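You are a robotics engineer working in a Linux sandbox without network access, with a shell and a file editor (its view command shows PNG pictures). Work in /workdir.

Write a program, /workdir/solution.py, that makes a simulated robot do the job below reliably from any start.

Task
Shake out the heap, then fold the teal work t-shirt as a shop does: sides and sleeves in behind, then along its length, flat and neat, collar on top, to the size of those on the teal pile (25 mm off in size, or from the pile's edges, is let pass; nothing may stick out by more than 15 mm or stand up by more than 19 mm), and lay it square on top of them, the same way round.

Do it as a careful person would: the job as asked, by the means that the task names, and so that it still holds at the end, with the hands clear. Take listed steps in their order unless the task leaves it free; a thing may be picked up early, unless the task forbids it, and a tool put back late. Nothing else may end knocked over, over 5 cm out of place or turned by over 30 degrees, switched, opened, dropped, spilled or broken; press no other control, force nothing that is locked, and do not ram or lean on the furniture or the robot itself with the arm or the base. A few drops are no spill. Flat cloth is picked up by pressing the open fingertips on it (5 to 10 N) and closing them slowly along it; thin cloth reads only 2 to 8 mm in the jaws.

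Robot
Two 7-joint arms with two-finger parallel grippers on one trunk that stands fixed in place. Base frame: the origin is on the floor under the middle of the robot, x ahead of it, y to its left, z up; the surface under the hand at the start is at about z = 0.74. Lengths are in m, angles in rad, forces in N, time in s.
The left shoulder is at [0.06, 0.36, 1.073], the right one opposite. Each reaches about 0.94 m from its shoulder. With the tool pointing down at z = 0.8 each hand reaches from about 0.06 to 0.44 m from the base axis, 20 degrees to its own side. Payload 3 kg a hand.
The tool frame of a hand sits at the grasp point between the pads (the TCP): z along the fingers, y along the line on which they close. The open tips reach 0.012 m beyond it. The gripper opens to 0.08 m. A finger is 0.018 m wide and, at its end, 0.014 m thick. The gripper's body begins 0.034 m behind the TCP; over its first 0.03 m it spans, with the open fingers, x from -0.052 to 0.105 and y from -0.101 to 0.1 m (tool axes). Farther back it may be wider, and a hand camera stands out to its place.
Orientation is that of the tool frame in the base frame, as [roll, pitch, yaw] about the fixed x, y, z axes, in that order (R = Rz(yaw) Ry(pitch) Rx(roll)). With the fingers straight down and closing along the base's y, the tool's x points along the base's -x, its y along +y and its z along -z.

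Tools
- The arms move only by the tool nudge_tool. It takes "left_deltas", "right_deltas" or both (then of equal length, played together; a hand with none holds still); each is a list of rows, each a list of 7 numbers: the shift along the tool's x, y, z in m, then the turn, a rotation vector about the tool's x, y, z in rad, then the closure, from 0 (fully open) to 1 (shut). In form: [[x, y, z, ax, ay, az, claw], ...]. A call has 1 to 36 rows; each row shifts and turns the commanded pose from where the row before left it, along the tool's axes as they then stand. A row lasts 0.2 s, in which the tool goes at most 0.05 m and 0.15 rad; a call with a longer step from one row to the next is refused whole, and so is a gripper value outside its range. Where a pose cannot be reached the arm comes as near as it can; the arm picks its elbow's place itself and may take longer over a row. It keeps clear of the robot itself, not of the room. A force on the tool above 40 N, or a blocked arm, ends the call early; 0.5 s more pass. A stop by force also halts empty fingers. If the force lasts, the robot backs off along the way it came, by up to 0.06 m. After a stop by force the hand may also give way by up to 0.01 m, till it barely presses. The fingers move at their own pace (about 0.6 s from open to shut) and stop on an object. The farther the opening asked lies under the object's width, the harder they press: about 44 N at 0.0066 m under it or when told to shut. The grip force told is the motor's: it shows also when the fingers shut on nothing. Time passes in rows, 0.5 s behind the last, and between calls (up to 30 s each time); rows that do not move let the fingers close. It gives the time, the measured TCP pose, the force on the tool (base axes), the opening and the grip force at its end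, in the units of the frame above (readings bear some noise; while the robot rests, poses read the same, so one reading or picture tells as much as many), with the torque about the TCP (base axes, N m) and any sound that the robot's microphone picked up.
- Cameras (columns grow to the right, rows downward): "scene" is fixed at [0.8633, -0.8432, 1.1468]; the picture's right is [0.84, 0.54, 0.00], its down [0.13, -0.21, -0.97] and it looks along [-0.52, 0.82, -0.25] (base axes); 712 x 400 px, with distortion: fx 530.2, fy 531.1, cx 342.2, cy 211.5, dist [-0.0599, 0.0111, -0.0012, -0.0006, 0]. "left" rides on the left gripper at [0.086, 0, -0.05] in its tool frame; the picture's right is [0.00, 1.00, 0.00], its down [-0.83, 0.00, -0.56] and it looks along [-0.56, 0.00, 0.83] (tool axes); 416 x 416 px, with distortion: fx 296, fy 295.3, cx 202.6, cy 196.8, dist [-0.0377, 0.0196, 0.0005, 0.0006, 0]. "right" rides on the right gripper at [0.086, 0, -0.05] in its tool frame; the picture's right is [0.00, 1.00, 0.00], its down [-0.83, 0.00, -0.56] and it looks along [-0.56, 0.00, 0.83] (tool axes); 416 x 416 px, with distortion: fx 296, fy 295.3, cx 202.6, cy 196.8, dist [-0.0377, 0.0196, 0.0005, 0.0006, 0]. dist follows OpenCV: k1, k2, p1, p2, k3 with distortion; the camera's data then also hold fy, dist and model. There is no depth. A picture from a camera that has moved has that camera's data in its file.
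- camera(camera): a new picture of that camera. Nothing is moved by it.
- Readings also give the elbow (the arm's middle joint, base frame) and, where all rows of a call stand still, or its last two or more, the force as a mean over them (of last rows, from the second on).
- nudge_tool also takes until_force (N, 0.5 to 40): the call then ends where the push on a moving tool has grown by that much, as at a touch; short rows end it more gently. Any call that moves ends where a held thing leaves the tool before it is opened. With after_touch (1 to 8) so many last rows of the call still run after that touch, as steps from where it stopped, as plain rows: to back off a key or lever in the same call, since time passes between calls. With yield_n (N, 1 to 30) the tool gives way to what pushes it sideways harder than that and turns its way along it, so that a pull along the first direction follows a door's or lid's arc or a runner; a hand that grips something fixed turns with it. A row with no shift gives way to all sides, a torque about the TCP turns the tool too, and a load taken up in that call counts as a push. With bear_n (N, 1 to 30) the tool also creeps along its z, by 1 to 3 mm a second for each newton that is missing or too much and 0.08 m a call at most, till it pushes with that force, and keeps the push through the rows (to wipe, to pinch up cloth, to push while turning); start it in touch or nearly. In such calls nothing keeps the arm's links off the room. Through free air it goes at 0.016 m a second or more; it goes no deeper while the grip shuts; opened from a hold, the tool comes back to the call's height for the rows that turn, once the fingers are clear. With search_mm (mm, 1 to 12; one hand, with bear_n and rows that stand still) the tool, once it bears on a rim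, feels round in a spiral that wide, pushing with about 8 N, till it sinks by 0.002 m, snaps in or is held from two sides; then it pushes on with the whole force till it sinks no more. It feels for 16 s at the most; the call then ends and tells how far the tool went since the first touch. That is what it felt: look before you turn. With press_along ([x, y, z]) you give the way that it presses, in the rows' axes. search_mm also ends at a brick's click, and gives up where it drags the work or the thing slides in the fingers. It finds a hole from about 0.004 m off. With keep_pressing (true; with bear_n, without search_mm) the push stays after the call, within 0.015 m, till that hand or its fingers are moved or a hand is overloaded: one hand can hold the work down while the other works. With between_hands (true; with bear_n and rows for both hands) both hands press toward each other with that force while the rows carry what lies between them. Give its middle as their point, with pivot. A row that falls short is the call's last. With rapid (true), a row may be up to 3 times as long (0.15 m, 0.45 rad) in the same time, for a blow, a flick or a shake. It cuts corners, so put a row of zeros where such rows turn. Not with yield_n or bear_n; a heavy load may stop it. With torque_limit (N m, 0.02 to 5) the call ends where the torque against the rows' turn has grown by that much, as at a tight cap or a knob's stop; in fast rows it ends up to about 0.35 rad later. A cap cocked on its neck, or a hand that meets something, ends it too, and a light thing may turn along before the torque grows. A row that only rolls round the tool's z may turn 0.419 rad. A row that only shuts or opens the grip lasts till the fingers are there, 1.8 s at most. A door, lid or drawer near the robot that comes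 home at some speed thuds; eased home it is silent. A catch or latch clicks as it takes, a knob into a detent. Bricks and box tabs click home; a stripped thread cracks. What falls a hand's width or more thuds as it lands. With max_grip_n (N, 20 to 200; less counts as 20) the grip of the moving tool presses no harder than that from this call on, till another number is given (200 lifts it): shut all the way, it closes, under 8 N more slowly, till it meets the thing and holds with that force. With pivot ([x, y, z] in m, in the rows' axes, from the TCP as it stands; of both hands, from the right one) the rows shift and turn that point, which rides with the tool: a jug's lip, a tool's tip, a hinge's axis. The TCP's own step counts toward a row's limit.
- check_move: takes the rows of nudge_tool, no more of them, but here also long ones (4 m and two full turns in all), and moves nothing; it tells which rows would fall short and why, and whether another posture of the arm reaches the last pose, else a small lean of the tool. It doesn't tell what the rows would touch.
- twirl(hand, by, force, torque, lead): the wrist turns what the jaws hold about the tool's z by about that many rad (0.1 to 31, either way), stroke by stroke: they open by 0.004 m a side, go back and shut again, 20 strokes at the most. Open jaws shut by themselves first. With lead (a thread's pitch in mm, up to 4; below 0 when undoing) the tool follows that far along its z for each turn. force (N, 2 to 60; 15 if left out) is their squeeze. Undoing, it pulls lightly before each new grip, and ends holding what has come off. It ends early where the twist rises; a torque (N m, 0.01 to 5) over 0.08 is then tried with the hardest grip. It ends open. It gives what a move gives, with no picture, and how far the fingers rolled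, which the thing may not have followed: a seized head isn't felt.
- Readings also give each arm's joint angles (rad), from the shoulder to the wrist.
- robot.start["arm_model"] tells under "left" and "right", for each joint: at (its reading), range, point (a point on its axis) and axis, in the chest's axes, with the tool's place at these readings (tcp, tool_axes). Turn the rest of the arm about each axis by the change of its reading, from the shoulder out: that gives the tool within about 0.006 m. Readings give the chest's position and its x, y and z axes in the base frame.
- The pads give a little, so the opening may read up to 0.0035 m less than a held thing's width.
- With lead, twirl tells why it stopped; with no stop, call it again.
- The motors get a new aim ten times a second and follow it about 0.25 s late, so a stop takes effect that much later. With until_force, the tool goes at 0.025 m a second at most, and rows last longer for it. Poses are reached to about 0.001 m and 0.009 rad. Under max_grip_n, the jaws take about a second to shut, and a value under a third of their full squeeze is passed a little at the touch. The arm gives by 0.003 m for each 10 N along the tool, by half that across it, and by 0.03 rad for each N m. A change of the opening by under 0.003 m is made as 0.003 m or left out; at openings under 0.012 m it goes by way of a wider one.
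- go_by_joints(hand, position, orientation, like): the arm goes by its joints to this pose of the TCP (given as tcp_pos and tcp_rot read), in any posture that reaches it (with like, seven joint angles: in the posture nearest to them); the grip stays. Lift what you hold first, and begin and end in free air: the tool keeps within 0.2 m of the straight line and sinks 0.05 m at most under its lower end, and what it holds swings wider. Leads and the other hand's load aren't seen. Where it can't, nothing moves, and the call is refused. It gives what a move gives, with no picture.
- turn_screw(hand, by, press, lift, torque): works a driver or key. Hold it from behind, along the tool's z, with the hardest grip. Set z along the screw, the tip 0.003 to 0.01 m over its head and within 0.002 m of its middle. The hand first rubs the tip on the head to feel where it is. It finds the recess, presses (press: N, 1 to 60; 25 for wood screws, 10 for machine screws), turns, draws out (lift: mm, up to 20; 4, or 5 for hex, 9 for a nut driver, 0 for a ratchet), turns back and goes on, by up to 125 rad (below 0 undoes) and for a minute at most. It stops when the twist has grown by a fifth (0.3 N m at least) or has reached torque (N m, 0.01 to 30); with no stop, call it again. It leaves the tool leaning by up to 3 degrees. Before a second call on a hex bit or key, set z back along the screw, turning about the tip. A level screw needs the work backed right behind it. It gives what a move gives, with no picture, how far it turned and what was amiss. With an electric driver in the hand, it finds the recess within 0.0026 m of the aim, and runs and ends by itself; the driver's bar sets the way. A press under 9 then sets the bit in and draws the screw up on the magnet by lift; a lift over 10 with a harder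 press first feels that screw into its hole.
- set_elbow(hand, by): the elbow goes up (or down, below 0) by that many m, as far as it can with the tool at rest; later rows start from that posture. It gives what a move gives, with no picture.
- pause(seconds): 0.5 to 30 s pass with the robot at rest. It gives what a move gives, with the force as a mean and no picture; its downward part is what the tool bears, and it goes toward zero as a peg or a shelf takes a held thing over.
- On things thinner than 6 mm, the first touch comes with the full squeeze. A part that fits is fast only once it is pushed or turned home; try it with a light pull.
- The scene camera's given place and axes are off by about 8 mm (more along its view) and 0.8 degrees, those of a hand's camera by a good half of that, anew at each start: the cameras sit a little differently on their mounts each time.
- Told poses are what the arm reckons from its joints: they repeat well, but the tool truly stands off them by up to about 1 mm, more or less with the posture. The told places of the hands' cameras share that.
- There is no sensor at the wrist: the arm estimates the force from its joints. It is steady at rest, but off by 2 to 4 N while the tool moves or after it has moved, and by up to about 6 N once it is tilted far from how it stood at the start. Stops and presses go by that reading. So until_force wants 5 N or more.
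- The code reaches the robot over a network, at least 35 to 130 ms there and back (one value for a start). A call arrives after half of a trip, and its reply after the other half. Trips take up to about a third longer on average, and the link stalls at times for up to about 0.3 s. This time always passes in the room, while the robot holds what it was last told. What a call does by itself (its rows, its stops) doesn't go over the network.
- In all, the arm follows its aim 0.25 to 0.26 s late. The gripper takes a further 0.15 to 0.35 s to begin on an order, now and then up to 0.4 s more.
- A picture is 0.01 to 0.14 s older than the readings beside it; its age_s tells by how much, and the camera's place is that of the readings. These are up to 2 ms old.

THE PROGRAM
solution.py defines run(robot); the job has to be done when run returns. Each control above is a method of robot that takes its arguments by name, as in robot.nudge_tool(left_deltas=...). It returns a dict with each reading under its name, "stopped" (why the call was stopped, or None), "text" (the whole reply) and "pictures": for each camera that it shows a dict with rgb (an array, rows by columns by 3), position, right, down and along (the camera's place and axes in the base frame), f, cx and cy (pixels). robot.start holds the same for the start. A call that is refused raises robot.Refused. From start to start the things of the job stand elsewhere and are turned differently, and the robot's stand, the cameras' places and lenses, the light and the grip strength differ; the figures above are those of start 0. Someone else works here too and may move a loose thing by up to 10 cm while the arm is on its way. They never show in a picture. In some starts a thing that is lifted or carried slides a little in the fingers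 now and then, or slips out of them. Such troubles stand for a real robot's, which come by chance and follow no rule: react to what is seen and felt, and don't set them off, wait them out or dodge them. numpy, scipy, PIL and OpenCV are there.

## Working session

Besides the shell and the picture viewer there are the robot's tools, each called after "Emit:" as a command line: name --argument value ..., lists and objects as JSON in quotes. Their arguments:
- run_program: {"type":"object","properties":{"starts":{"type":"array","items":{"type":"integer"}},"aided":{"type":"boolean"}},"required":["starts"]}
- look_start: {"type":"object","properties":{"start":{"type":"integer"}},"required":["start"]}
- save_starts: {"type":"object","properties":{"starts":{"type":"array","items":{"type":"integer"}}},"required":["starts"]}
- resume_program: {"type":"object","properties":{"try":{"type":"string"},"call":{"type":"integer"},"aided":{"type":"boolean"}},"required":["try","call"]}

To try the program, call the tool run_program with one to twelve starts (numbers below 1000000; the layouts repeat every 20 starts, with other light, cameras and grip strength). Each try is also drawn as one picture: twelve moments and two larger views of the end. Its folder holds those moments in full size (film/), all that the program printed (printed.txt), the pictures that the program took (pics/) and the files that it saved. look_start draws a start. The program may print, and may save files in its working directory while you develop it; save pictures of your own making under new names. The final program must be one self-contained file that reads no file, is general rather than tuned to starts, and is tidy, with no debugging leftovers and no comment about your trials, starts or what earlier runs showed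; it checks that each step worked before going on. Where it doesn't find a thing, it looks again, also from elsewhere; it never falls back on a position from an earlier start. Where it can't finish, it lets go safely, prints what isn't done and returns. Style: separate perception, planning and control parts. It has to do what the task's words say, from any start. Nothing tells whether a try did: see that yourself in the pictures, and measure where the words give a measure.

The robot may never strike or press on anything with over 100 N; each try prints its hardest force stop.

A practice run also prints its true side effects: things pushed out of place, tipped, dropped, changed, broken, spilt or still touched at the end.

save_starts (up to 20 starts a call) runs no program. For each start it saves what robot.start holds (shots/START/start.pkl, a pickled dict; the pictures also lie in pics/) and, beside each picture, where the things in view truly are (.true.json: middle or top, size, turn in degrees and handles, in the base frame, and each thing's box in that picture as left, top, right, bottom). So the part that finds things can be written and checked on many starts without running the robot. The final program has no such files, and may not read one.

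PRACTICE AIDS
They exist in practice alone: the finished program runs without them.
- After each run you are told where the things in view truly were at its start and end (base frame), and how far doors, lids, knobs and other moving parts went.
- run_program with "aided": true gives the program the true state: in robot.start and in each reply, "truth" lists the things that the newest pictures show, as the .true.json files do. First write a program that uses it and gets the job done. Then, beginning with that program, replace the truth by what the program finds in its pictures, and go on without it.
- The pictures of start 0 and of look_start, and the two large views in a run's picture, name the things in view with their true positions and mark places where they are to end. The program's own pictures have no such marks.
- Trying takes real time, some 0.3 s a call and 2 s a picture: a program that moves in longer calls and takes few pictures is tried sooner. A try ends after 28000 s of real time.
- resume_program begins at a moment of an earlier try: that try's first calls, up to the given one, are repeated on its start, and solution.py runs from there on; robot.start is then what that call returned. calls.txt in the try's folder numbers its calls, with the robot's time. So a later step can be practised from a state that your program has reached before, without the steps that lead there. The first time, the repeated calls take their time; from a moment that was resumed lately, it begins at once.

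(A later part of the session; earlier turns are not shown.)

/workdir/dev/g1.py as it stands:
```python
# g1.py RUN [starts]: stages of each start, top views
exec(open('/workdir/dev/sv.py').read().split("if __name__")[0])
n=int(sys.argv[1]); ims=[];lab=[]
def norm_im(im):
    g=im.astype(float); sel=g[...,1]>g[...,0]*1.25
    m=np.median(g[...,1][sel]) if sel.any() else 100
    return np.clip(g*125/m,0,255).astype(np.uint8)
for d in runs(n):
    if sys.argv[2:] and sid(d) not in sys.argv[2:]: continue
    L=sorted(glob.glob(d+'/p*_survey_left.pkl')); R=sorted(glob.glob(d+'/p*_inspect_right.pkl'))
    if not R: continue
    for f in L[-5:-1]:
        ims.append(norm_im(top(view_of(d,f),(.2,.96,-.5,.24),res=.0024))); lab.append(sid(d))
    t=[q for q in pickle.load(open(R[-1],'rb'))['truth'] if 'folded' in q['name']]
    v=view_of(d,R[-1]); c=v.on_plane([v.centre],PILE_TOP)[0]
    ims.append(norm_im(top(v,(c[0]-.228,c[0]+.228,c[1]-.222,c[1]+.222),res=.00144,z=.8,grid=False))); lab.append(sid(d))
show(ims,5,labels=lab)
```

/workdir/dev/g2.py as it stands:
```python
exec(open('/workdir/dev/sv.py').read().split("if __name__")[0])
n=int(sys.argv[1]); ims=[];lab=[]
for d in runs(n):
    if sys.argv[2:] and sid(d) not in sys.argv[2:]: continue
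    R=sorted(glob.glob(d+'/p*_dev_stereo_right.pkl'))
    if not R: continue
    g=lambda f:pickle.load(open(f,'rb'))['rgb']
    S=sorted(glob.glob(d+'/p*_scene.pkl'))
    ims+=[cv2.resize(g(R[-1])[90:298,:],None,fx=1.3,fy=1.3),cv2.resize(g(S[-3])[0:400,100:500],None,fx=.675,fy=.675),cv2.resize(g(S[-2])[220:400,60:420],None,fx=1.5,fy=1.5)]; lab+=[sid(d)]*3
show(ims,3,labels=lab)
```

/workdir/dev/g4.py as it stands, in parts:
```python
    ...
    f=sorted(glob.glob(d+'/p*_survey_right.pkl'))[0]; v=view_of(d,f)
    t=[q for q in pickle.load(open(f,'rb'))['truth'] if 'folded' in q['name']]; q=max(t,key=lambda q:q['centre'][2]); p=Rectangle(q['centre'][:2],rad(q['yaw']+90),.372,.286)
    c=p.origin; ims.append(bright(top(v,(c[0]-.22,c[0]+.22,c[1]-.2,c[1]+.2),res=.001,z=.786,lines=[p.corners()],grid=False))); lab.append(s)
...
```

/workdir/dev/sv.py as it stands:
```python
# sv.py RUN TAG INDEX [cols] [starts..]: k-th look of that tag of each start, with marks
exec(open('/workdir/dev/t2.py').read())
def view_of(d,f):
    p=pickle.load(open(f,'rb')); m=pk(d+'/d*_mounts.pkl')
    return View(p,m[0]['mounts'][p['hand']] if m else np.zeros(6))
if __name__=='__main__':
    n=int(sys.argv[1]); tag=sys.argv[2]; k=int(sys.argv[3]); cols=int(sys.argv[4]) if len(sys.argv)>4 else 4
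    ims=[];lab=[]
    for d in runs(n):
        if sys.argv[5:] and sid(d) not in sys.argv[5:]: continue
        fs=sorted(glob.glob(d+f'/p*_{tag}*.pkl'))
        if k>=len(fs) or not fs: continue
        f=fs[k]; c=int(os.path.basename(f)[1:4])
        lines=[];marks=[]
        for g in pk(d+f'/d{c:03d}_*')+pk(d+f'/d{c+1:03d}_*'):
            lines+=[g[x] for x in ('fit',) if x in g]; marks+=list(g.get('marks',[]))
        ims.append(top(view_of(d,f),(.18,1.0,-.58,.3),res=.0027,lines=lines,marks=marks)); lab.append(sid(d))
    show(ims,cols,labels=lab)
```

```bash
cd /workdir; ls runs/030*; cat runs/030_start20/log.txt | cut -c1-260 | tail -150
```

```text
runs/030_start20:
calls.txt
d012_01_mounts.pkl
d015_02_shirt.pkl
d015_03_tip.pkl
d022_04_shirt.pkl
d022_05_tip.pkl
d030_06_shirt.pkl
d030_07_tip.pkl
d041_08_shirt.pkl
d041_09_hem.pkl
d053_10_shirt.pkl
d053_11_grips.pkl
d068_12_shirt.pkl
d068_13_grips.pkl
d083_14_shirt.pkl
d091_15_shirt.pkl
d101_16_shirt.pkl
film
film.png
log.txt
p002_calibrate_left.pkl
p003_calibrate_right.pkl
p005_calibrate_left.pkl
p006_calibrate_right.pkl
p008_calibrate_left.pkl
p009_calibrate_right.pkl
p011_calibrate_left.pkl
p012_calibrate_right.pkl
p014_survey_left.pkl
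p015_survey_right.pkl
p020_hang_left.pkl
p022_take_lowest_left.pkl
p030_lay_diagonal_left.pkl
p040_survey_left.pkl
p041_survey_right.pkl
p052_survey_left.pkl
p053_survey_right.pkl
p067_survey_left.pkl
p068_survey_right.pkl
p082_survey_left.pkl
p083_survey_right.pkl
p090_survey_left.pkl
p091_survey_right.pkl
p100_survey_left.pkl
p101_survey_right.pkl
p106_lay_on_pile_scene.pkl
p110_inspect_right.pkl
p111_inspect_scene.pkl
p120_inspect_right.pkl
p121_inspect_scene.pkl
p123_dev_stereo_right.pkl
p125_dev_stereo_right.pkl
p127_dev_stereo_right.pkl
p129_dev_stereo_right.pkl
pics
printed.txt
solution.py

runs/030_start22:
calls.txt
d012_01_mounts.pkl
d015_02_shirt.pkl
d015_03_tip.pkl
d023_04_shirt.pkl
d023_05_tip.pkl
d031_06_shirt.pkl
d033_07_tip.pkl
d040_08_shirt.pkl
d040_09_tip.pkl
d048_10_shirt.pkl
d050_11_tip.pkl
d057_12_shirt.pkl
d057_13_tip.pkl
d065_14_shirt.pkl
d065_15_tip.pkl
d077_16_shirt.pkl
d077_17_hem.pkl
d089_18_shirt.pkl
d089_19_grips.pkl
d104_20_shirt.pkl
d104_21_grips.pkl
d119_22_shirt.pkl
d127_23_shirt.pkl
d127_24_tip.pkl
d134_25_shirt.pkl
d134_26_tip.pkl
d143_27_shirt.pkl
d143_28_tip.pkl
d151_29_shirt.pkl
d153_30_tip.pkl
d160_31_shirt.pkl
d160_32_tip.pkl
d168_33_shirt.pkl
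d168_34_tip.pkl
d176_35_shirt.pkl
d176_36_tip.pkl
film
film.png
log.txt
p002_calibrate_left.pkl
p003_calibrate_right.pkl
p005_calibrate_left.pkl
p006_calibrate_right.pkl
p008_calibrate_left.pkl
p009_calibrate_right.pkl
p011_calibrate_left.pkl
p012_calibrate_right.pkl
p014_survey_left.pkl
p015_survey_right.pkl
p021_hang_right.pkl
p023_take_lowest_right.pkl
p031_lay_diagonal_right.pkl
p038_hang_left.pkl
p040_take_lowest_left.pkl
p048_lay_diagonal_left.pkl
p055_hang_left.pkl
p057_take_lowest_left.pkl
p065_lay_diagonal_left.pkl
p076_survey_left.pkl
p077_survey_right.pkl
p088_survey_left.pkl
p089_survey_right.pkl
p103_survey_left.pkl
p104_survey_right.pkl
p118_survey_left.pkl
p119_survey_right.pkl
p126_survey_left.pkl
p127_survey_right.pkl
p132_hang_right.pkl
p134_take_lowest_right.pkl
p141_hang_left.pkl
p143_take_lowest_left.pkl
p151_lay_diagonal_left.pkl
p159_survey_left.pkl
p160_survey_right.pkl
p166_hang_right.pkl
p168_take_lowest_right.pkl
p176_lay_diagonal_right.pkl
pics
printed.txt
solution.py

runs/030_start23:
calls.txt
d012_01_mounts.pkl
d015_02_shirt.pkl
d015_03_tip.pkl
d022_04_shirt.pkl
d022_05_tip.pkl
d030_06_shirt.pkl
d030_07_tip.pkl
d041_08_shirt.pkl
d041_09_hem.pkl
d053_10_shirt.pkl
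d053_11_grips.pkl
d072_12_shirt.pkl
d072_13_grips.pkl
d087_14_shirt.pkl
d095_15_shirt.pkl
d106_16_shirt.pkl
film
film.png
log.txt
p002_calibrate_left.pkl
p003_calibrate_right.pkl
p005_calibrate_left.pkl
p006_calibrate_right.pkl
p008_calibrate_left.pkl
p009_calibrate_right.pkl
p011_calibrate_left.pkl
p012_calibrate_right.pkl
p014_survey_left.pkl
p015_survey_right.pkl
p020_hang_left.pkl
p022_take_lowest_left.pkl
p030_lay_diagonal_left.pkl
p040_survey_left.pkl
p041_survey_right.pkl
p052_survey_left.pkl
p053_survey_right.pkl
p071_survey_left.pkl
p072_survey_right.pkl
p086_survey_left.pkl
p087_survey_right.pkl
p094_survey_left.pkl
p095_survey_right.pkl
p105_survey_left.pkl
p106_survey_right.pkl
p111_lay_on_pile_scene.pkl
p115_inspect_right.pkl
p116_inspect_scene.pkl
p126_inspect_right.pkl
p127_inspect_scene.pkl
p129_dev_stereo_right.pkl
p131_dev_stereo_right.pkl
p133_dev_stereo_right.pkl
p135_dev_stereo_right.pkl
pics
printed.txt
solution.py

runs/030_start24:
calls.txt
d012_01_mounts.pkl
d015_02_shirt.pkl
d015_03_tip.pkl
d023_04_shirt.pkl
d023_05_tip.pkl
d031_06_shirt.pkl
d031_07_tip.pkl
d042_08_shirt.pkl
d042_09_hem.pkl
d054_10_shirt.pkl
d054_11_grips.pkl
d069_12_shirt.pkl
d069_13_grips.pkl
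d079_14_shirt.pkl
d079_15_tip.pkl
d087_16_shirt.pkl
d087_17_tip.pkl
d095_18_shirt.pkl
d097_19_tip.pkl
d105_20_shirt.pkl
d105_21_tip.pkl
d114_22_shirt.pkl
d114_23_tip.pkl
film
film.png
log.txt
p002_calibrate_left.pkl
p003_calibrate_right.pkl
p005_calibrate_left.pkl
p006_calibrate_right.pkl
p008_calibrate_left.pkl
p009_calibrate_right.pkl
p011_calibrate_left.pkl
p012_calibrate_right.pkl
p014_survey_left.pkl
p015_survey_right.pkl
p021_hang_left.pkl
p023_take_lowest_left.pkl
p031_lay_diagonal_left.pkl
p041_survey_left.pkl
p042_survey_right.pkl
p053_survey_left.pkl
p054_survey_right.pkl
p068_survey_left.pkl
p069_survey_right.pkl
p078_survey_left.pkl
p079_survey_right.pkl
p085_hang_left.pkl
p087_take_lowest_left.pkl
p095_lay_diagonal_left.pkl
p104_survey_left.pkl
p105_survey_right.pkl
p113_survey_left.pkl
p114_survey_right.pkl
pics
printed.txt
solution.py

runs/030_start25:
calls.txt
d012_01_mounts.pkl
d015_02_shirt.pkl
d015_03_tip.pkl
d023_04_shirt.pkl
d023_05_tip.pkl
d031_06_shirt.pkl
d033_07_tip.pkl
d040_08_shirt.pkl
d040_09_tip.pkl
d048_10_shirt.pkl
d050_11_tip.pkl
d057_12_shirt.pkl
d057_13_tip.pkl
d065_14_shirt.pkl
d067_15_tip.pkl
d074_16_shirt.pkl
d074_17_tip.pkl
d082_18_shirt.pkl
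d084_19_tip.pkl
d091_20_shirt.pkl
d091_21_tip.pkl
d099_22_shirt.pkl
d101_23_tip.pkl
d108_24_shirt.pkl
d108_25_tip.pkl
d116_26_shirt.pkl
d118_27_tip.pkl
d127_28_shirt.pkl
d127_29_tip.pkl
d135_30_shirt.pkl
d135_31_tip.pkl
d143_32_shirt.pkl
d145_33_tip.pkl
d152_34_shirt.pkl
d152_35_tip.pkl
d160_36_shirt.pkl
d160_37_tip.pkl
d172_38_shirt.pkl
d172_39_hem.pkl
film
film.png
log.txt
p002_calibrate_left.pkl
p003_calibrate_right.pkl
p005_calibrate_left.pkl
p006_calibrate_right.pkl
p008_calibrate_left.pkl
p009_calibrate_right.pkl
p011_calibrate_left.pkl
p012_calibrate_right.pkl
p014_survey_left.pkl
p015_survey_right.pkl
p021_hang_left.pkl
p023_take_lowest_left.pkl
p031_lay_diagonal_left.pkl
p038_hang_left.pkl
p040_take_lowest_left.pkl
p048_lay_diagonal_left.pkl
p055_hang_left.pkl
p057_take_lowest_left.pkl
p065_lay_diagonal_left.pkl
p072_hang_left.pkl
p074_take_lowest_left.pkl
p082_lay_diagonal_left.pkl
p089_hang_left.pkl
p091_take_lowest_left.pkl
p099_lay_diagonal_left.pkl
p106_hang_left.pkl
p108_take_lowest_left.pkl
p116_lay_diagonal_left.pkl
p126_survey_left.pkl
p127_survey_right.pkl
p133_hang_right.pkl
p135_take_lowest_right.pkl
p143_lay_diagonal_right.pkl
p150_hang_left.pkl
p152_take_lowest_left.pkl
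p160_lay_diagonal_left.pkl
p171_survey_left.pkl
p172_survey_right.pkl
pics
printed.txt
solution.py

runs/030_start27:
calls.txt
d012_01_mounts.pkl
d015_02_shirt.pkl
d015_03_tip.pkl
d023_04_shirt.pkl
d023_05_tip.pkl
d031_06_shirt.pkl
d033_07_tip.pkl
d040_08_shirt.pkl
d040_09_tip.pkl
d048_10_shirt.pkl
d050_11_tip.pkl
d057_12_shirt.pkl
d057_13_tip.pkl
d065_14_shirt.pkl
d067_15_tip.pkl
d074_16_shirt.pkl
d074_17_tip.pkl
d082_18_shirt.pkl
d084_19_tip.pkl
d091_20_shirt.pkl
d091_21_tip.pkl
d099_22_shirt.pkl
d101_23_tip.pkl
d108_24_shirt.pkl
d108_25_tip.pkl
d116_26_shirt.pkl
d118_27_tip.pkl
d127_28_shirt.pkl
d127_29_tip.pkl
d134_30_shirt.pkl
d134_31_tip.pkl
d142_32_shirt.pkl
d142_33_tip.pkl
d153_34_shirt.pkl
d153_35_hem.pkl
d165_36_shirt.pkl
d165_37_grips.pkl
d177_38_shirt.pkl
d177_39_hem.pkl
film
film.png
log.txt
p002_calibrate_left.pkl
p003_calibrate_right.pkl
p005_calibrate_left.pkl
p006_calibrate_right.pkl
p008_calibrate_left.pkl
p009_calibrate_right.pkl
p011_calibrate_left.pkl
p012_calibrate_right.pkl
p014_survey_left.pkl
p015_survey_right.pkl
p021_hang_left.pkl
p023_take_lowest_left.pkl
p031_lay_diagonal_left.pkl
p038_hang_left.pkl
p040_take_lowest_left.pkl
p048_lay_diagonal_left.pkl
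p055_hang_left.pkl
p057_take_lowest_left.pkl
p065_lay_diagonal_left.pkl
p072_hang_left.pkl
p074_take_lowest_left.pkl
p082_lay_diagonal_left.pkl
p089_hang_left.pkl
p091_take_lowest_left.pkl
p099_lay_diagonal_left.pkl
p106_hang_left.pkl
p108_take_lowest_left.pkl
p116_lay_diagonal_left.pkl
p126_survey_left.pkl
p127_survey_right.pkl
p132_hang_left.pkl
p134_take_lowest_left.pkl
p142_lay_diagonal_left.pkl
p152_survey_left.pkl
p153_survey_right.pkl
p164_survey_left.pkl
p165_survey_right.pkl
p176_survey_left.pkl
p177_survey_right.pkl
pics
printed.txt
solution.py

runs/030_start28:
calls.txt
d012_01_mounts.pkl
d015_02_shirt.pkl
d015_03_tip.pkl
d022_04_shirt.pkl
d022_05_tip.pkl
d030_06_shirt.pkl
d030_07_tip.pkl
d041_08_shirt.pkl
d041_09_hem.pkl
d053_10_shirt.pkl
d053_11_grips.pkl
d068_12_shirt.pkl
d068_13_grips.pkl
d083_14_shirt.pkl
d091_15_shirt.pkl
d101_16_shirt.pkl
film
film.png
log.txt
p002_calibrate_left.pkl
p003_calibrate_right.pkl
p005_calibrate_left.pkl
p006_calibrate_right.pkl
p008_calibrate_left.pkl
p009_calibrate_right.pkl
p011_calibrate_left.pkl
p012_calibrate_right.pkl
p014_survey_left.pkl
p015_survey_right.pkl
p020_hang_left.pkl
p022_take_lowest_left.pkl
p030_lay_diagonal_left.pkl
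p040_survey_left.pkl
p041_survey_right.pkl
p052_survey_left.pkl
p053_survey_right.pkl
p067_survey_left.pkl
p068_survey_right.pkl
p082_survey_left.pkl
p083_survey_right.pkl
p090_survey_left.pkl
p091_survey_right.pkl
p100_survey_left.pkl
p101_survey_right.pkl
p106_lay_on_pile_scene.pkl
p110_inspect_right.pkl
p111_inspect_scene.pkl
p121_inspect_right.pkl
p122_inspect_scene.pkl
p124_dev_stereo_right.pkl
p126_dev_stereo_right.pkl
p128_dev_stereo_right.pkl
p130_dev_stereo_right.pkl
pics
printed.txt
solution.py

runs/030_start29:
calls.txt
d012_01_mounts.pkl
d015_02_shirt.pkl
d015_03_tip.pkl
d022_04_shirt.pkl
d022_05_tip.pkl
d030_06_shirt.pkl
d032_07_tip.pkl
d039_08_shirt.pkl
d039_09_tip.pkl
d046_10_shirt.pkl
d046_11_tip.pkl
d054_12_shirt.pkl
d056_13_tip.pkl
d063_14_shirt.pkl
d063_15_tip.pkl
d071_16_shirt.pkl
d073_17_tip.pkl
d080_18_shirt.pkl
d080_19_tip.pkl
d088_20_shirt.pkl
d088_21_tip.pkl
d101_22_shirt.pkl
d101_23_hem.pkl
d113_24_shirt.pkl
d113_25_grips.pkl
d128_26_shirt.pkl
d128_27_grips.pkl
d143_28_shirt.pkl
d151_29_shirt.pkl
d162_30_shirt.pkl
film
film.png
log.txt
p002_calibrate_left.pkl
p003_calibrate_right.pkl
p005_calibrate_left.pkl
p006_calibrate_right.pkl
p008_calibrate_left.pkl
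p009_calibrate_right.pkl
p011_calibrate_left.pkl
p012_calibrate_right.pkl
p014_survey_left.pkl
p015_survey_right.pkl
p020_hang_left.pkl
p022_take_lowest_left.pkl
p030_lay_diagonal_left.pkl
p038_survey_left.pkl
p039_survey_right.pkl
p044_hang_left.pkl
p046_take_lowest_left.pkl
p054_lay_diagonal_left.pkl
p061_hang_left.pkl
p063_take_lowest_left.pkl
p071_lay_diagonal_left.pkl
p078_hang_left.pkl
p080_take_lowest_left.pkl
p088_lay_diagonal_left.pkl
p100_survey_left.pkl
p101_survey_right.pkl
p112_survey_left.pkl
p113_survey_right.pkl
p127_survey_left.pkl
p128_survey_right.pkl
p142_survey_left.pkl
p143_survey_right.pkl
p150_survey_left.pkl
p151_survey_right.pkl
p161_survey_left.pkl
p162_survey_right.pkl
pics
printed.txt
solution.py

runs/030_start32:
calls.txt
d012_01_mounts.pkl
d015_02_shirt.pkl
d015_03_tip.pkl
d022_04_shirt.pkl
d022_05_tip.pkl
d030_06_shirt.pkl
d030_07_tip.pkl
d041_08_shirt.pkl
d041_09_hem.pkl
d053_10_shirt.pkl
d053_11_grips.pkl
d068_12_shirt.pkl
d068_13_grips.pkl
d083_14_shirt.pkl
d091_15_shirt.pkl
d101_16_shirt.pkl
film
film.png
log.txt
p002_calibrate_left.pkl
p003_calibrate_right.pkl
p005_calibrate_left.pkl
p006_calibrate_right.pkl
p008_calibrate_left.pkl
p009_calibrate_right.pkl
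p011_calibrate_left.pkl
p012_calibrate_right.pkl
p014_survey_left.pkl
p015_survey_right.pkl
p020_hang_left.pkl
p022_take_lowest_left.pkl
p030_lay_diagonal_left.pkl
p040_survey_left.pkl
p041_survey_right.pkl
p052_survey_left.pkl
p053_survey_right.pkl
p067_survey_left.pkl
p068_survey_right.pkl
p082_survey_left.pkl
p083_survey_right.pkl
p090_survey_left.pkl
p091_survey_right.pkl
p100_survey_left.pkl
p101_survey_right.pkl
p106_lay_on_pile_scene.pkl
p110_inspect_right.pkl
p111_inspect_scene.pkl
p121_inspect_right.pkl
p122_inspect_scene.pkl
p124_dev_stereo_right.pkl
p126_dev_stereo_right.pkl
p128_dev_stereo_right.pkl
p130_dev_stereo_right.pkl
pics
printed.txt
solution.py

runs/030_start34:
calls.txt
d012_01_mounts.pkl
d015_02_shirt.pkl
d015_03_tip.pkl
d023_04_shirt.pkl
d023_05_tip.pkl
d031_06_shirt.pkl
d033_07_tip.pkl
d040_08_shirt.pkl
d040_09_tip.pkl
d048_10_shirt.pkl
d050_11_tip.pkl
d058_12_shirt.pkl
d058_13_tip.pkl
d066_14_shirt.pkl
d066_15_tip.pkl
d078_16_shirt.pkl
d078_17_hem.pkl
d090_18_shirt.pkl
d090_19_grips.pkl
d105_20_shirt.pkl
d105_21_grips.pkl
d120_22_shirt.pkl
d128_23_shirt.pkl
d138_24_shirt.pkl
film
film.png
log.txt
p002_calibrate_left.pkl
p003_calibrate_right.pkl
p005_calibrate_left.pkl
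p006_calibrate_right.pkl
p008_calibrate_left.pkl
p009_calibrate_right.pkl
p011_calibrate_left.pkl
p012_calibrate_right.pkl
p014_survey_left.pkl
p015_survey_right.pkl
p021_hang_right.pkl
p023_take_lowest_right.pkl
p031_lay_diagonal_right.pkl
p038_hang_left.pkl
p040_take_lowest_left.pkl
p048_lay_diagonal_left.pkl
p056_hang_left.pkl
p058_take_lowest_left.pkl
p066_lay_diagonal_left.pkl
p077_survey_left.pkl
p078_survey_right.pkl
p089_survey_left.pkl
p090_survey_right.pkl
p104_survey_left.pkl
p105_survey_right.pkl
p119_survey_left.pkl
p120_survey_right.pkl
p127_survey_left.pkl
p128_survey_right.pkl
p137_survey_left.pkl
p138_survey_right.pkl
p143_lay_on_pile_scene.pkl
p147_inspect_right.pkl
p148_inspect_scene.pkl
p157_inspect_right.pkl
p158_inspect_scene.pkl
p160_dev_stereo_right.pkl
p162_dev_stereo_right.pkl
p164_dev_stereo_right.pkl
p166_dev_stereo_right.pkl
pics
printed.txt
solution.py

runs/030_start36:
calls.txt
d012_01_mounts.pkl
d015_02_shirt.pkl
d015_03_tip.pkl
d022_04_shirt.pkl
d022_05_tip.pkl
d030_06_shirt.pkl
d030_07_tip.pkl
d041_08_shirt.pkl
d041_09_hem.pkl
d053_10_shirt.pkl
d053_11_grips.pkl
d068_12_shirt.pkl
d068_13_grips.pkl
d083_14_shirt.pkl
d091_15_shirt.pkl
d101_16_shirt.pkl
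film
film.png
log.txt
p002_calibrate_left.pkl
p003_calibrate_right.pkl
p005_calibrate_left.pkl
p006_calibrate_right.pkl
p008_calibrate_left.pkl
p009_calibrate_right.pkl
p011_calibrate_left.pkl
p012_calibrate_right.pkl
p014_survey_left.pkl
p015_survey_right.pkl
p020_hang_left.pkl
p022_take_lowest_left.pkl
p030_lay_diagonal_left.pkl
p040_survey_left.pkl
p041_survey_right.pkl
p052_survey_left.pkl
p053_survey_right.pkl
p067_survey_left.pkl
p068_survey_right.pkl
p082_survey_left.pkl
p083_survey_right.pkl
p090_survey_left.pkl
p091_survey_right.pkl
p100_survey_left.pkl
p101_survey_right.pkl
p106_lay_on_pile_scene.pkl
p110_inspect_right.pkl
p111_inspect_scene.pkl
p122_inspect_right.pkl
p123_inspect_scene.pkl
p125_dev_stereo_right.pkl
p127_dev_stereo_right.pkl
p129_dev_stereo_right.pkl
p131_dev_stereo_right.pkl
pics
printed.txt
solution.py

runs/030_start37:
calls.txt
d012_01_mounts.pkl
d015_02_shirt.pkl
d015_03_tip.pkl
d022_04_shirt.pkl
d022_05_tip.pkl
d030_06_shirt.pkl
d032_07_tip.pkl
d039_08_shirt.pkl
d039_09_tip.pkl
d047_10_shirt.pkl
d049_11_tip.pkl
d057_12_shirt.pkl
d057_13_tip.pkl
d065_14_shirt.pkl
d065_15_tip.pkl
d077_16_shirt.pkl
d077_17_hem.pkl
d084_18_shirt.pkl
d084_19_hem.pkl
d096_20_shirt.pkl
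d096_21_grips.pkl
d111_22_shirt.pkl
d111_23_grips.pkl
d126_24_shirt.pkl
d134_25_shirt.pkl
film
film.png
log.txt
p002_calibrate_left.pkl
p003_calibrate_right.pkl
p005_calibrate_left.pkl
p006_calibrate_right.pkl
p008_calibrate_left.pkl
p009_calibrate_right.pkl
p011_calibrate_left.pkl
p012_calibrate_right.pkl
p014_survey_left.pkl
p015_survey_right.pkl
p020_hang_right.pkl
p022_take_lowest_right.pkl
p030_lay_diagonal_right.pkl
p037_hang_left.pkl
p039_take_lowest_left.pkl
p047_lay_diagonal_left.pkl
p055_hang_left.pkl
p057_take_lowest_left.pkl
p065_lay_diagonal_left.pkl
p076_survey_left.pkl
p077_survey_right.pkl
p083_survey_left.pkl
p084_survey_right.pkl
p095_survey_left.pkl
p096_survey_right.pkl
p110_survey_left.pkl
p111_survey_right.pkl
p125_survey_left.pkl
p126_survey_right.pkl
p133_survey_left.pkl
p134_survey_right.pkl
pics
printed.txt
solution.py
  * shirt [ 0.496 -0.737] -4.214 0.243
  * body [ 0.884 -0.034] 4.175 0.663 0.375
  * edges [[241, 269, 236, 198, 183, 185, 188, 188, 189, 189, 192, 189], [178, 177, 179, 180, 185, 186, 185, 186, 189, 190, 191, 187]]
  * grips {right: [-0.497, 0.228], left: [-0.028, 0.175]}
#69 fold_side<fold_sides t=178.5 real=2141  
    l p=[0.7   0.139 1.25 ] F=[-1.2, -1.4, -0.3] w=0.08 q=[0.4, 0.3, -0.1, 1.2, 0.0, 1.5, -2.7] 
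    r p=[ 0.398 -0.167  1.002] F=[-0.3, -1.2, -0.2] w=0.0798 q=[1.2, -0.6, -0.7, 2.7, -0.5, 0.8, -2.8]
#70 pinch<fold_side t=181.5 real=2151  
    r p=[0.372 0.158 0.762] F=[-0.8, -0.6, -0.8] w=0.0498 q=[1.0, 0.7, 0.1, 2.2, 0.2, -0.3, -3.4]
#71 press<pinch t=182.4 real=2168  
    r p=[0.374 0.159 0.759] F=[-1.3, -1.5, 3.9] w=0.0498 q=[1.0, 0.7, 0.1, 2.2, 0.2, -0.3, -3.4]
#72 pinch<fold_side t=188.0 real=2267  
    r p=[0.376 0.16  0.759] F=[0.2, -1.0, 7.4] w=0.0042 q=[1.0, 0.7, 0.1, 2.2, 0.2, -0.3, -3.4]
#73 fold_side<fold_sides t=188.9 real=2281  
    r p=[0.372 0.148 0.786] F=[-2.1, 0.2, -1.2] w=0.004 q=[1.0, 0.6, 0.1, 2.3, 0.2, -0.2, -3.4]
#74 pinch<fold_side t=191.9 real=2323  
    l p=[0.845 0.139 0.763] F=[-0.3, -1.2, 0.8] w=0.0351 q=[0.3, 1.2, 0.0, 1.0, -0.0, 0.7, -3.1]
#75 press<pinch t=192.8 real=2343  
    l p=[0.846 0.139 0.757] F=[0.2, -2.1, -0.3] w=0.0351 q=[0.3, 1.2, 0.0, 0.9, -0.0, 0.7, -3.1]
#76 pinch<fold_side t=198.4 real=2448  
    l p=[0.848 0.137 0.756] F=[-1.6, -2.5, 6.7] w=0.0042 q=[0.3, 1.3, 0.0, 0.9, -0.0, 0.7, -3.1]
#77 fold_side<fold_sides t=200.6 real=2490  
    l p=[0.851 0.02  0.765] F=[-1.1, 0.3, -1.6] w=0.0042 q=[0.4, 1.3, 0.0, 0.9, -0.1, 0.4, -3.0] 
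    r p=[ 0.386 -0.048  0.78 ] F=[1.0, 0.1, 0.6] w=0.004 q=[0.8, 0.4, -0.0, 2.6, 0.2, -0.1, -3.3]
  * SHORT left 0.007 [ 0.852  0.019  0.772 -3.414  0.513 -0.221  1.   ]
#78 wipe_off<fold_side t=201.5 real=2506  
    l p=[0.851 0.02  0.764] F=[-1.3, 0.4, -2.9] w=0.0241 q=[0.4, 1.3, 0.0, 0.9, -0.1, 0.4, -3.0] 
    r p=[ 0.386 -0.048  0.78 ] F=[0.0, -0.8, 0.3] w=0.0239 q=[0.8, 0.4, -0.0, 2.6, 0.2, -0.1, -3.3]
#79 wipe_off<fold_side t=203.2 real=2537  
    l p=[ 0.853 -0.005  0.865] F=[-0.5, -0.7, -2.9] w=0.0241 q=[0.4, 1.1, 0.0, 1.0, -0.1, 0.5, -2.9] 
    r p=[ 0.388 -0.073  0.88 ] F=[1.4, 0.0, 0.6] w=0.0239 q=[0.8, 0.0, -0.1, 2.7, 0.0, 0.2, -3.2]
#80 fold_side<fold_sides t=205.8 real=2545  
    l p=[0.699 0.14  1.249] F=[-0.9, 0.0, -1.7] w=0.0241 q=[0.3, 0.3, -0.0, 1.2, 0.0, 1.5, -2.7]
#81 survey<fold_length t=212.2 real=2557  
    l p=[0.471 0.009 1.351] F=[-0.2, 0.0, -2.3] w=0.08 q=[0.6, 0.2, -0.0, 1.1, 0.3, 2.0, 0.7] 
    r p=[ 0.47  -0.424  1.347] F=[0.8, 0.0, 0.8] w=0.0798 q=[-0.1, -0.2, 0.0, 1.5, -0.1, 2.1, -0.1]
#82 camera left {'own_corners': [[0.859, 0.002, 0.757], [0.89, -0.143, 0.762], [0.383, -0.213, 0.755], [0.352, -0.03, 0.755]], 'neck': [0.253, -0.158, 0.718], 'top_z': 0.786, 'lies_open': 0.53}
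#83 camera right {'own_corners': [[0.859, 0.002, 0.757], [0.89, -0.143, 0.762], [0.383, -0.213, 0.755], [0.352, -0.03, 0.755]], 'neck': [0.253, -0.158, 0.718], 'top_z': 0.786, 'lies_open': 0.53}
  * shirt [ 0.496 -0.737] -4.214 0.178
  * body [ 0.884 -0.066] 5.281 0.661 0.283
  * edges [[144, 142, 138, 139, 141, 141, 141, 141, 143, 143, 140, 140], [135, 136, 136, 138, 143, 143, 140, 140, 139, 142, 143, 142]]
  * length fold -0.316 -0.105
#84 pinch<fold_length t=216.9 real=2587  
    l p=[0.767 0.041 0.761] F=[-2.0, -0.4, 0.3] w=0.0489 q=[0.4, 1.2, -0.0, 1.0, 0.0, 1.0, -1.1] 
    r p=[ 0.79  -0.192  0.761] F=[1.1, 1.1, 0.1] w=0.0504 q=[0.1, 1.1, 0.2, 1.2, -0.2, 0.9, -1.3]
#85 press<pinch t=217.9 real=2608  
    l p=[0.767 0.041 0.757] F=[-0.2, -0.1, 2.2] w=0.0489 q=[0.4, 1.2, -0.0, 1.0, 0.0, 1.0, -1.1] 
    r p=[ 0.79  -0.191  0.758] F=[-0.7, 0.1, 4.5] w=0.0502 q=[0.1, 1.1, 0.2, 1.2, -0.2, 0.9, -1.3]
#86 pinch<fold_length t=223.4 real=2726  
    l p=[0.768 0.04  0.756] F=[-2.5, -0.6, 6.9] w=0.0057 q=[0.4, 1.2, -0.0, 1.0, 0.0, 1.0, -1.1] 
    r p=[ 0.79  -0.191  0.758] F=[0.9, 0.2, 7.1] w=0.0073 q=[0.1, 1.1, 0.2, 1.2, -0.2, 0.9, -1.3]
#87 fold_length<run t=227.2 real=2809  
    l p=[0.387 0.007 0.788] F=[0.1, -1.4, -0.3] w=0.0055 q=[0.8, 0.4, 0.0, 2.4, -0.0, 0.3, -0.6] 
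    r p=[ 0.409 -0.226  0.786] F=[1.2, -1.1, 1.2] w=0.0073 q=[0.1, 0.2, 0.2, 2.8, -0.3, 0.2, -1.1]
#88 let_go<fold_length t=229.5 real=2843  
    l p=[0.388 0.008 0.888] F=[-0.3, 0.7, -0.8] w=0.0498 q=[0.8, 0.1, 0.1, 2.5, -0.0, 0.6, -0.7] 
    r p=[ 0.409 -0.226  0.886] F=[-1.0, -1.5, -1.0] w=0.05 q=[-0.0, -0.2, 0.4, 2.8, 0.1, 0.5, -1.4]
#89 survey<stack t=232.8 real=2848  
    l p=[0.471 0.01  1.349] F=[0.2, -2.7, -3.7] w=0.0798 q=[0.6, 0.1, 0.0, 1.2, 0.3, 2.0, 0.7] 
    r p=[ 0.468 -0.42   1.349] F=[1.9, -1.2, 0.3] w=0.0779 q=[-0.4, -0.2, 0.3, 1.5, -0.0, 2.1, -0.2]
#90 camera left {'own_corners': [[0.466, -0.039, 0.777], [0.499, -0.178, 0.78], [0.398, -0.215, 0.754], [0.366, -0.029, 0.755]], 'neck': [0.254, -0.155, 0.726], 'top_z': 0.799, 'lies_open': 0.27}
#91 camera right {'own_corners': [[0.466, -0.039, 0.777], [0.499, -0.178, 0.78], [0.398, -0.215, 0.754], [0.366, -0.029, 0.755]], 'neck': [0.254, -0.155, 0.726], 'top_z': 0.799, 'lies_open': 0.27}
  * shirt [ 0.496 -0.737] -4.214 0.089
  * push [ 0.496 -0.737] -4.214 [ 0.495 -0.427] 9.000 [88.251, 99.000]
#92 push_board<stack t=237.7 real=2858  
    r p=[ 0.49 -0.92  0.76] F=[0.3, -0.7, -1.2] w=0.0779 q=[-0.9, 1.0, -0.0, 1.4, 0.2, 0.9, -2.5]
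#93 press<touch_down t=239.4 real=2861  
    r p=[ 0.491 -0.918  0.754] F=[0.0, 2.7, 7.5] w=0.0779 q=[-0.9, 1.0, -0.0, 1.4, 0.2, 0.9, -2.5]
#94 push_board<stack t=240.2 real=2862  
    r p=[ 0.49  -0.918  0.754] F=[1.2, -0.7, 3.8] w=0.0777 q=[-0.9, 1.0, -0.0, 1.4, 0.2, 0.9, -2.5]
#95 push_board<stack t=244.7 real=2873  
    r p=[ 0.505 -0.764  0.754] F=[0.4, -0.5, 0.1] w=0.0779 q=[-0.8, 0.7, 0.0, 1.9, 0.2, 0.7, -2.4]
#96 push_board<stack t=245.5 real=2874  
    r p=[ 0.532 -0.765  0.756] F=[-1.0, 0.5, -0.7] w=0.0779 q=[-0.8, 0.8, 0.0, 1.8, 0.2, 0.7, -2.4]
#97 push_board<stack t=250.1 real=2885  
    r p=[ 0.555 -0.602  0.757] F=[-0.4, -0.9, 0.5] w=0.0779 q=[-0.6, 0.6, 0.1, 2.1, 0.1, 0.5, -2.3]
#98 push_board<stack t=251.8 real=2887  
    r p=[ 0.556 -0.612  1.   ] F=[0.7, -1.5, 0.3] w=0.0779 q=[-0.6, 0.2, 0.1, 2.1, 0.1, 1.0, -2.3]
#99 survey<stack t=255.0 real=2892  
    l p=[0.47  0.011 1.351] F=[-0.2, -1.3, -1.2] w=0.0798 q=[0.6, 0.1, 0.0, 1.2, 0.3, 2.0, 0.7] 
    r p=[ 0.467 -0.422  1.349] F=[0.8, -0.2, 0.3] w=0.0779 q=[-0.5, -0.2, 0.3, 1.5, -0.0, 2.1, -0.2]
#100 camera left {'own_corners': [[0.466, -0.039, 0.777], [0.499, -0.178, 0.78], [0.398, -0.215, 0.754], [0.366, -0.029, 0.755]], 'neck': [0.254, -0.155, 0.726], 'top_z': 0.799, 'lies_open': 0.27}
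#101 camera right {'own_corners': [[0.466, -0.039, 0.777], [0.499, -0.178, 0.78], [0.398, -0.215, 0.754], [0.366, -0.029, 0.755]], 'neck': [0.254, -0.155, 0.726], 'top_z': 0.799, 'lies_open': 0.27}
  * shirt [ 0.495 -0.423] 9.000 0.089
  * packet -0.314 {left: 0.142, right: -0.147} 0.366
  * edges [[144, 144, 142, 145, 145, 143, 139, 138, 140, 142, 141], [136, 136, 138, 138, 138, 140, 142, 141, 143, 147, 142]]
#102 pinch<lay_on_pile t=258.9 real=2909  
    l p=[0.549 0.013 0.765] F=[0.7, -1.9, -1.1] w=0.0496 q=[0.4, 0.7, 0.3, 2.0, 1.4, 0.3, -2.2] 
    r p=[ 0.569 -0.204  0.766] F=[-0.5, -1.8, 0.7] w=0.0504 q=[-0.1, 0.6, 0.3, 2.2, -0.5, 0.4, -1.1]
#103 press<pinch t=259.8 real=2930  
    l p=[0.55  0.01  0.762] F=[-0.2, 1.6, 6.3] w=0.0498 q=[0.4, 0.7, 0.3, 2.0, 1.3, 0.3, -2.2] 
    r p=[ 0.569 -0.205  0.763] F=[-0.4, -0.1, 3.4] w=0.0504 q=[-0.1, 0.6, 0.3, 2.2, -0.5, 0.4, -1.1]
#104 pinch<lay_on_pile t=265.4 real=3053  
    l p=[0.55  0.008 0.762] F=[1.5, -1.9, 9.2] w=0.0082 q=[0.4, 0.7, 0.3, 2.0, 1.3, 0.3, -2.2] 
    r p=[ 0.569 -0.204  0.762] F=[-2.0, -0.9, 6.9] w=0.0061 q=[-0.1, 0.6, 0.3, 2.2, -0.5, 0.4, -1.0]
#105 carry<lay_on_pile t=271.1 real=3176  
    l p=[ 0.683 -0.281  1.188] F=[0.6, -0.6, -5.3] w=0.0073 q=[0.7, 0.9, 0.2, 0.8, -0.2, 0.7, -0.7] 
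    r p=[ 0.72  -0.501  1.19 ] F=[-1.6, 0.0, -1.3] w=0.005 q=[-0.3, 0.1, 0.1, 1.9, 0.3, 0.7, -2.2]
#106 camera scene {'own_corners': [[0.685, -0.281, 0.883], [0.722, -0.497, 0.869], [0.741, -0.501, 0.975], [0.699, -0.297, 0.953]], 'neck': [0.754, -0.415, 0.85], 'top_z': 1.195, 'lies_open': 0.07}
#107 carry<lay_on_pile t=275.9 real=3274  
    l p=[ 0.319 -0.338  0.823] F=[1.8, -2.6, -2.0] w=0.0073 q=[1.0, 0.8, 0.2, 1.8, 0.0, -0.0, -0.3] 
    r p=[ 0.354 -0.556  0.823] F=[2.3, 1.6, 0.7] w=0.005 q=[-0.5, 0.0, -0.1, 2.9, 0.0, 0.2, -2.3]
#108 let_go<lay_on_pile t=278.3 real=3308  
    l p=[ 0.319 -0.338  0.922] F=[1.2, -0.5, -4.3] w=0.0498 q=[1.0, 0.6, 0.3, 1.8, 0.0, 0.1, -0.3] 
    r p=[ 0.353 -0.557  0.923] F=[-0.7, 0.2, -0.1] w=0.05 q=[-0.5, -0.3, -0.1, 2.9, -0.0, 0.6, -2.3]
#109 inspect<stack t=281.2 real=3313  
    l p=[0.4   0.101 1.199] F=[-1.4, -1.6, -1.5] w=0.0498 q=[0.6, -0.4, 0.0, 2.2, 0.0, 1.4, -0.0] 
    r p=[ 0.454 -0.429  1.221] F=[2.1, -0.2, -0.7] w=0.08 q=[-0.7, -0.3, 0.5, 1.9, -0.0, 1.8, -0.4]
    TRUE {'name': 'teal work t-shirt', 'centre': [0.475, -0.429, 0.803], 'corners': [[0.663, -0.537, 0.788], [0.612, -0.27, 0.804], [0.305, -0.313, 0.815], [0.348, -0.587, 0.796]], 'top_z': 0.834, 'own_corners': [[0.567, -0.288, 0.791], [0.609, -0.525, 0.807],
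    TRUE {'name': 'folded teal t-shirt', 'centre': [0.502, -0.419, 0.778], 'size': [0.286, 0.372, 0.02], 'yaw': -80.0, 'tilt': 0, 'foot_top_z': [0.769, 0.788]}
#110 camera right {'own_corners': [[0.567, -0.288, 0.791], [0.609, -0.525, 0.807], [0.556, -0.517, 0.823], [0.537, -0.326, 0.805]], 'neck': [0.659, -0.43, 0.79], 'top_z': 0.834, 'lies_open': 0.3}
  * pile [ 0.491 -0.427] 9.000
#111 camera scene {'own_corners': [[0.567, -0.288, 0.791], [0.609, -0.525, 0.807], [0.556, -0.517, 0.823], [0.537, -0.326, 0.805]], 'neck': [0.659, -0.43, 0.79], 'top_z': 0.834, 'lies_open': 0.3}
  * push [ 0.491 -0.427] 9.000 [ 0.496 -0.737] -4.214 [-90.270, -94.214]
#112 push_board<return_board t=285.6 real=3324  
    r p=[ 0.488 -0.241  0.758] F=[1.1, 1.1, 1.4] w=0.08 q=[-0.2, 0.7, 0.7, 2.2, -1.3, 1.4, -0.2]
#113 press<touch_down t=287.3 real=3327  
    r p=[ 0.489 -0.246  0.755] F=[0.5, 1.7, 6.5] w=0.08 q=[-0.2, 0.7, 0.7, 2.2, -1.3, 1.4, -0.2]
#114 push_board<return_board t=288.0 real=3329  
    r p=[ 0.489 -0.244  0.756] F=[-0.2, -0.7, 1.3] w=0.08 q=[-0.2, 0.7, 0.7, 2.2, -1.3, 1.4, -0.2]
#115 push_board<return_board t=292.6 real=3348  
    r p=[ 0.53  -0.401  0.756] F=[2.3, -0.3, 3.3] w=0.08 q=[-0.4, 0.7, 0.6, 2.2, -1.4, 1.2, -0.3]
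#116 push_board<return_board t=293.4 real=3349  
    r p=[ 0.514 -0.399  0.757] F=[2.9, -0.5, 1.8] w=0.08 q=[-0.4, 0.7, 0.6, 2.3, -1.4, 1.2, -0.3]
#117 push_board<return_board t=297.9 real=3381  
    r p=[ 0.52  -0.555  0.757] F=[2.2, -0.8, 1.5] w=0.08 q=[-0.6, 0.6, 0.4, 2.2, -1.6, 1.1, -0.4]
#118 push_board<return_board t=299.6 real=3384  
    r p=[ 0.522 -0.546  1.   ] F=[1.9, -1.0, 1.7] w=0.08 q=[-0.7, -0.0, 0.5, 2.4, -1.0, 1.0, -1.0]
#119 inspect<stack t=302.7 real=3390  
    l p=[0.4 0.1 1.2] F=[-1.8, -1.2, -1.6] w=0.0498 q=[0.6, -0.4, 0.1, 2.2, 0.0, 1.4, -0.0] 
    r p=[ 0.455 -0.733  1.221] F=[1.0, -1.4, 0.2] w=0.08 q=[-0.9, 0.2, 0.3, 1.4, -0.3, 1.9, -0.6]
    TRUE {'name': 'teal work t-shirt', 'centre': [0.483, -0.734, 0.803], 'corners': [[0.651, -0.607, 0.804], [0.341, -0.584, 0.815], [0.325, -0.86, 0.796], [0.643, -0.879, 0.788]], 'top_z': 0.834, 'own_corners': [[0.602, -0.615, 0.791], [0.593, -0.855, 0.807],
    TRUE {'name': 'folded teal t-shirt', 'centre': [0.511, -0.729, 0.778], 'size': [0.286, 0.372, 0.02], 'yaw': -92.0, 'tilt': 0, 'foot_top_z': [0.769, 0.788]}
#120 camera right {'own_corners': [[0.602, -0.615, 0.791], [0.593, -0.855, 0.807], [0.543, -0.836, 0.823], [0.565, -0.646, 0.805]], 'neck': [0.662, -0.774, 0.79], 'top_z': 0.834, 'lies_open': 0.3}
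  * pile [ 0.496 -0.733] -4.214
#121 camera scene {'own_corners': [[0.602, -0.615, 0.791], [0.593, -0.855, 0.807], [0.543, -0.836, 0.823], [0.565, -0.646, 0.805]], 'neck': [0.662, -0.774, 0.79], 'top_z': 0.834, 'lies_open': 0.3}
#122 dev_stereo<stack t=304.8 real=3395  
    r p=[ 0.416 -0.641  1.134] F=[1.6, 1.0, 0.6] w=0.08 q=[-0.9, -0.3, 0.3, 2.2, -0.3, 1.3, -0.4]
#123 camera right {'own_corners': [[0.602, -0.615, 0.791], [0.593, -0.855, 0.807], [0.543, -0.836, 0.823], [0.565, -0.646, 0.805]], 'neck': [0.662, -0.774, 0.79], 'top_z': 0.834, 'lies_open': 0.3}
#124 dev_stereo<stack t=306.2 real=3398  
    r p=[ 0.404 -0.81   1.135] F=[-1.0, 0.4, 0.2] w=0.08 q=[-1.0, 0.3, 0.1, 1.5, -0.0, 1.7, -0.8]
#125 camera right {'own_corners': [[0.602, -0.615, 0.791], [0.593, -0.855, 0.807], [0.543, -0.836, 0.823], [0.565, -0.646, 0.805]], 'neck': [0.662, -0.774, 0.79], 'top_z': 0.834, 'lies_open': 0.3}
#126 dev_stereo<stack t=307.6 real=3402  
    r p=[ 0.539 -0.738  1.148] F=[0.4, -0.2, 2.3] w=0.08 q=[-0.7, 0.6, 0.2, 1.0, -0.4, 2.1, -0.5]
#127 camera right {'own_corners': [[0.602, -0.615, 0.791], [0.593, -0.855, 0.807], [0.543, -0.836, 0.823], [0.565, -0.646, 0.805]], 'neck': [0.662, -0.774, 0.79], 'top_z': 0.834, 'lies_open': 0.3}
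#128 dev_stereo<stack t=311.6 real=3410  
    r p=[ 0.48  -0.429  0.946] F=[1.6, -0.3, 1.3] w=0.08 q=[-1.2, -0.5, 1.3, 2.7, -0.4, 0.5, 2.1]
#129 camera right {'own_corners': [[0.602, -0.615, 0.791], [0.593, -0.855, 0.807], [0.543, -0.836, 0.823], [0.565, -0.646, 0.805]], 'neck': [0.662, -0.774, 0.79], 'top_z': 0.834, 'lies_open': 0.3}
#130 dev_stereo<stack t=315.3 real=3416  
    r p=[ 0.399 -0.4    1.199] F=[0.8, 0.1, -1.1] w=0.08 q=[-0.2, -0.7, 0.1, 2.4, 0.1, 1.4, -0.1]
```

```bash
cd /workdir; python3 dev/g1.py 30 20 23 28 34 && cp dev/v.png dev/va.png; python3 dev/g2.py 30 20 23 28 34 && cp dev/v.png dev/vb.png; sed -i "s/t=\[q for q in pickle.load(open(f,'rb'))\['truth'\] if 'folded' in q\['name'\]\]; q=max(t,key=lambda q:q\['centre'\]\[2\]); p=Rectangle(q\['centre'\]\[:2\],rad(q\['yaw'\]+90),.372,.286)/p=find_pile(v)/" dev/g4.py; python3 dev/g4.py; cp dev/v.png dev/vc.png
```

```text
(no output)
```

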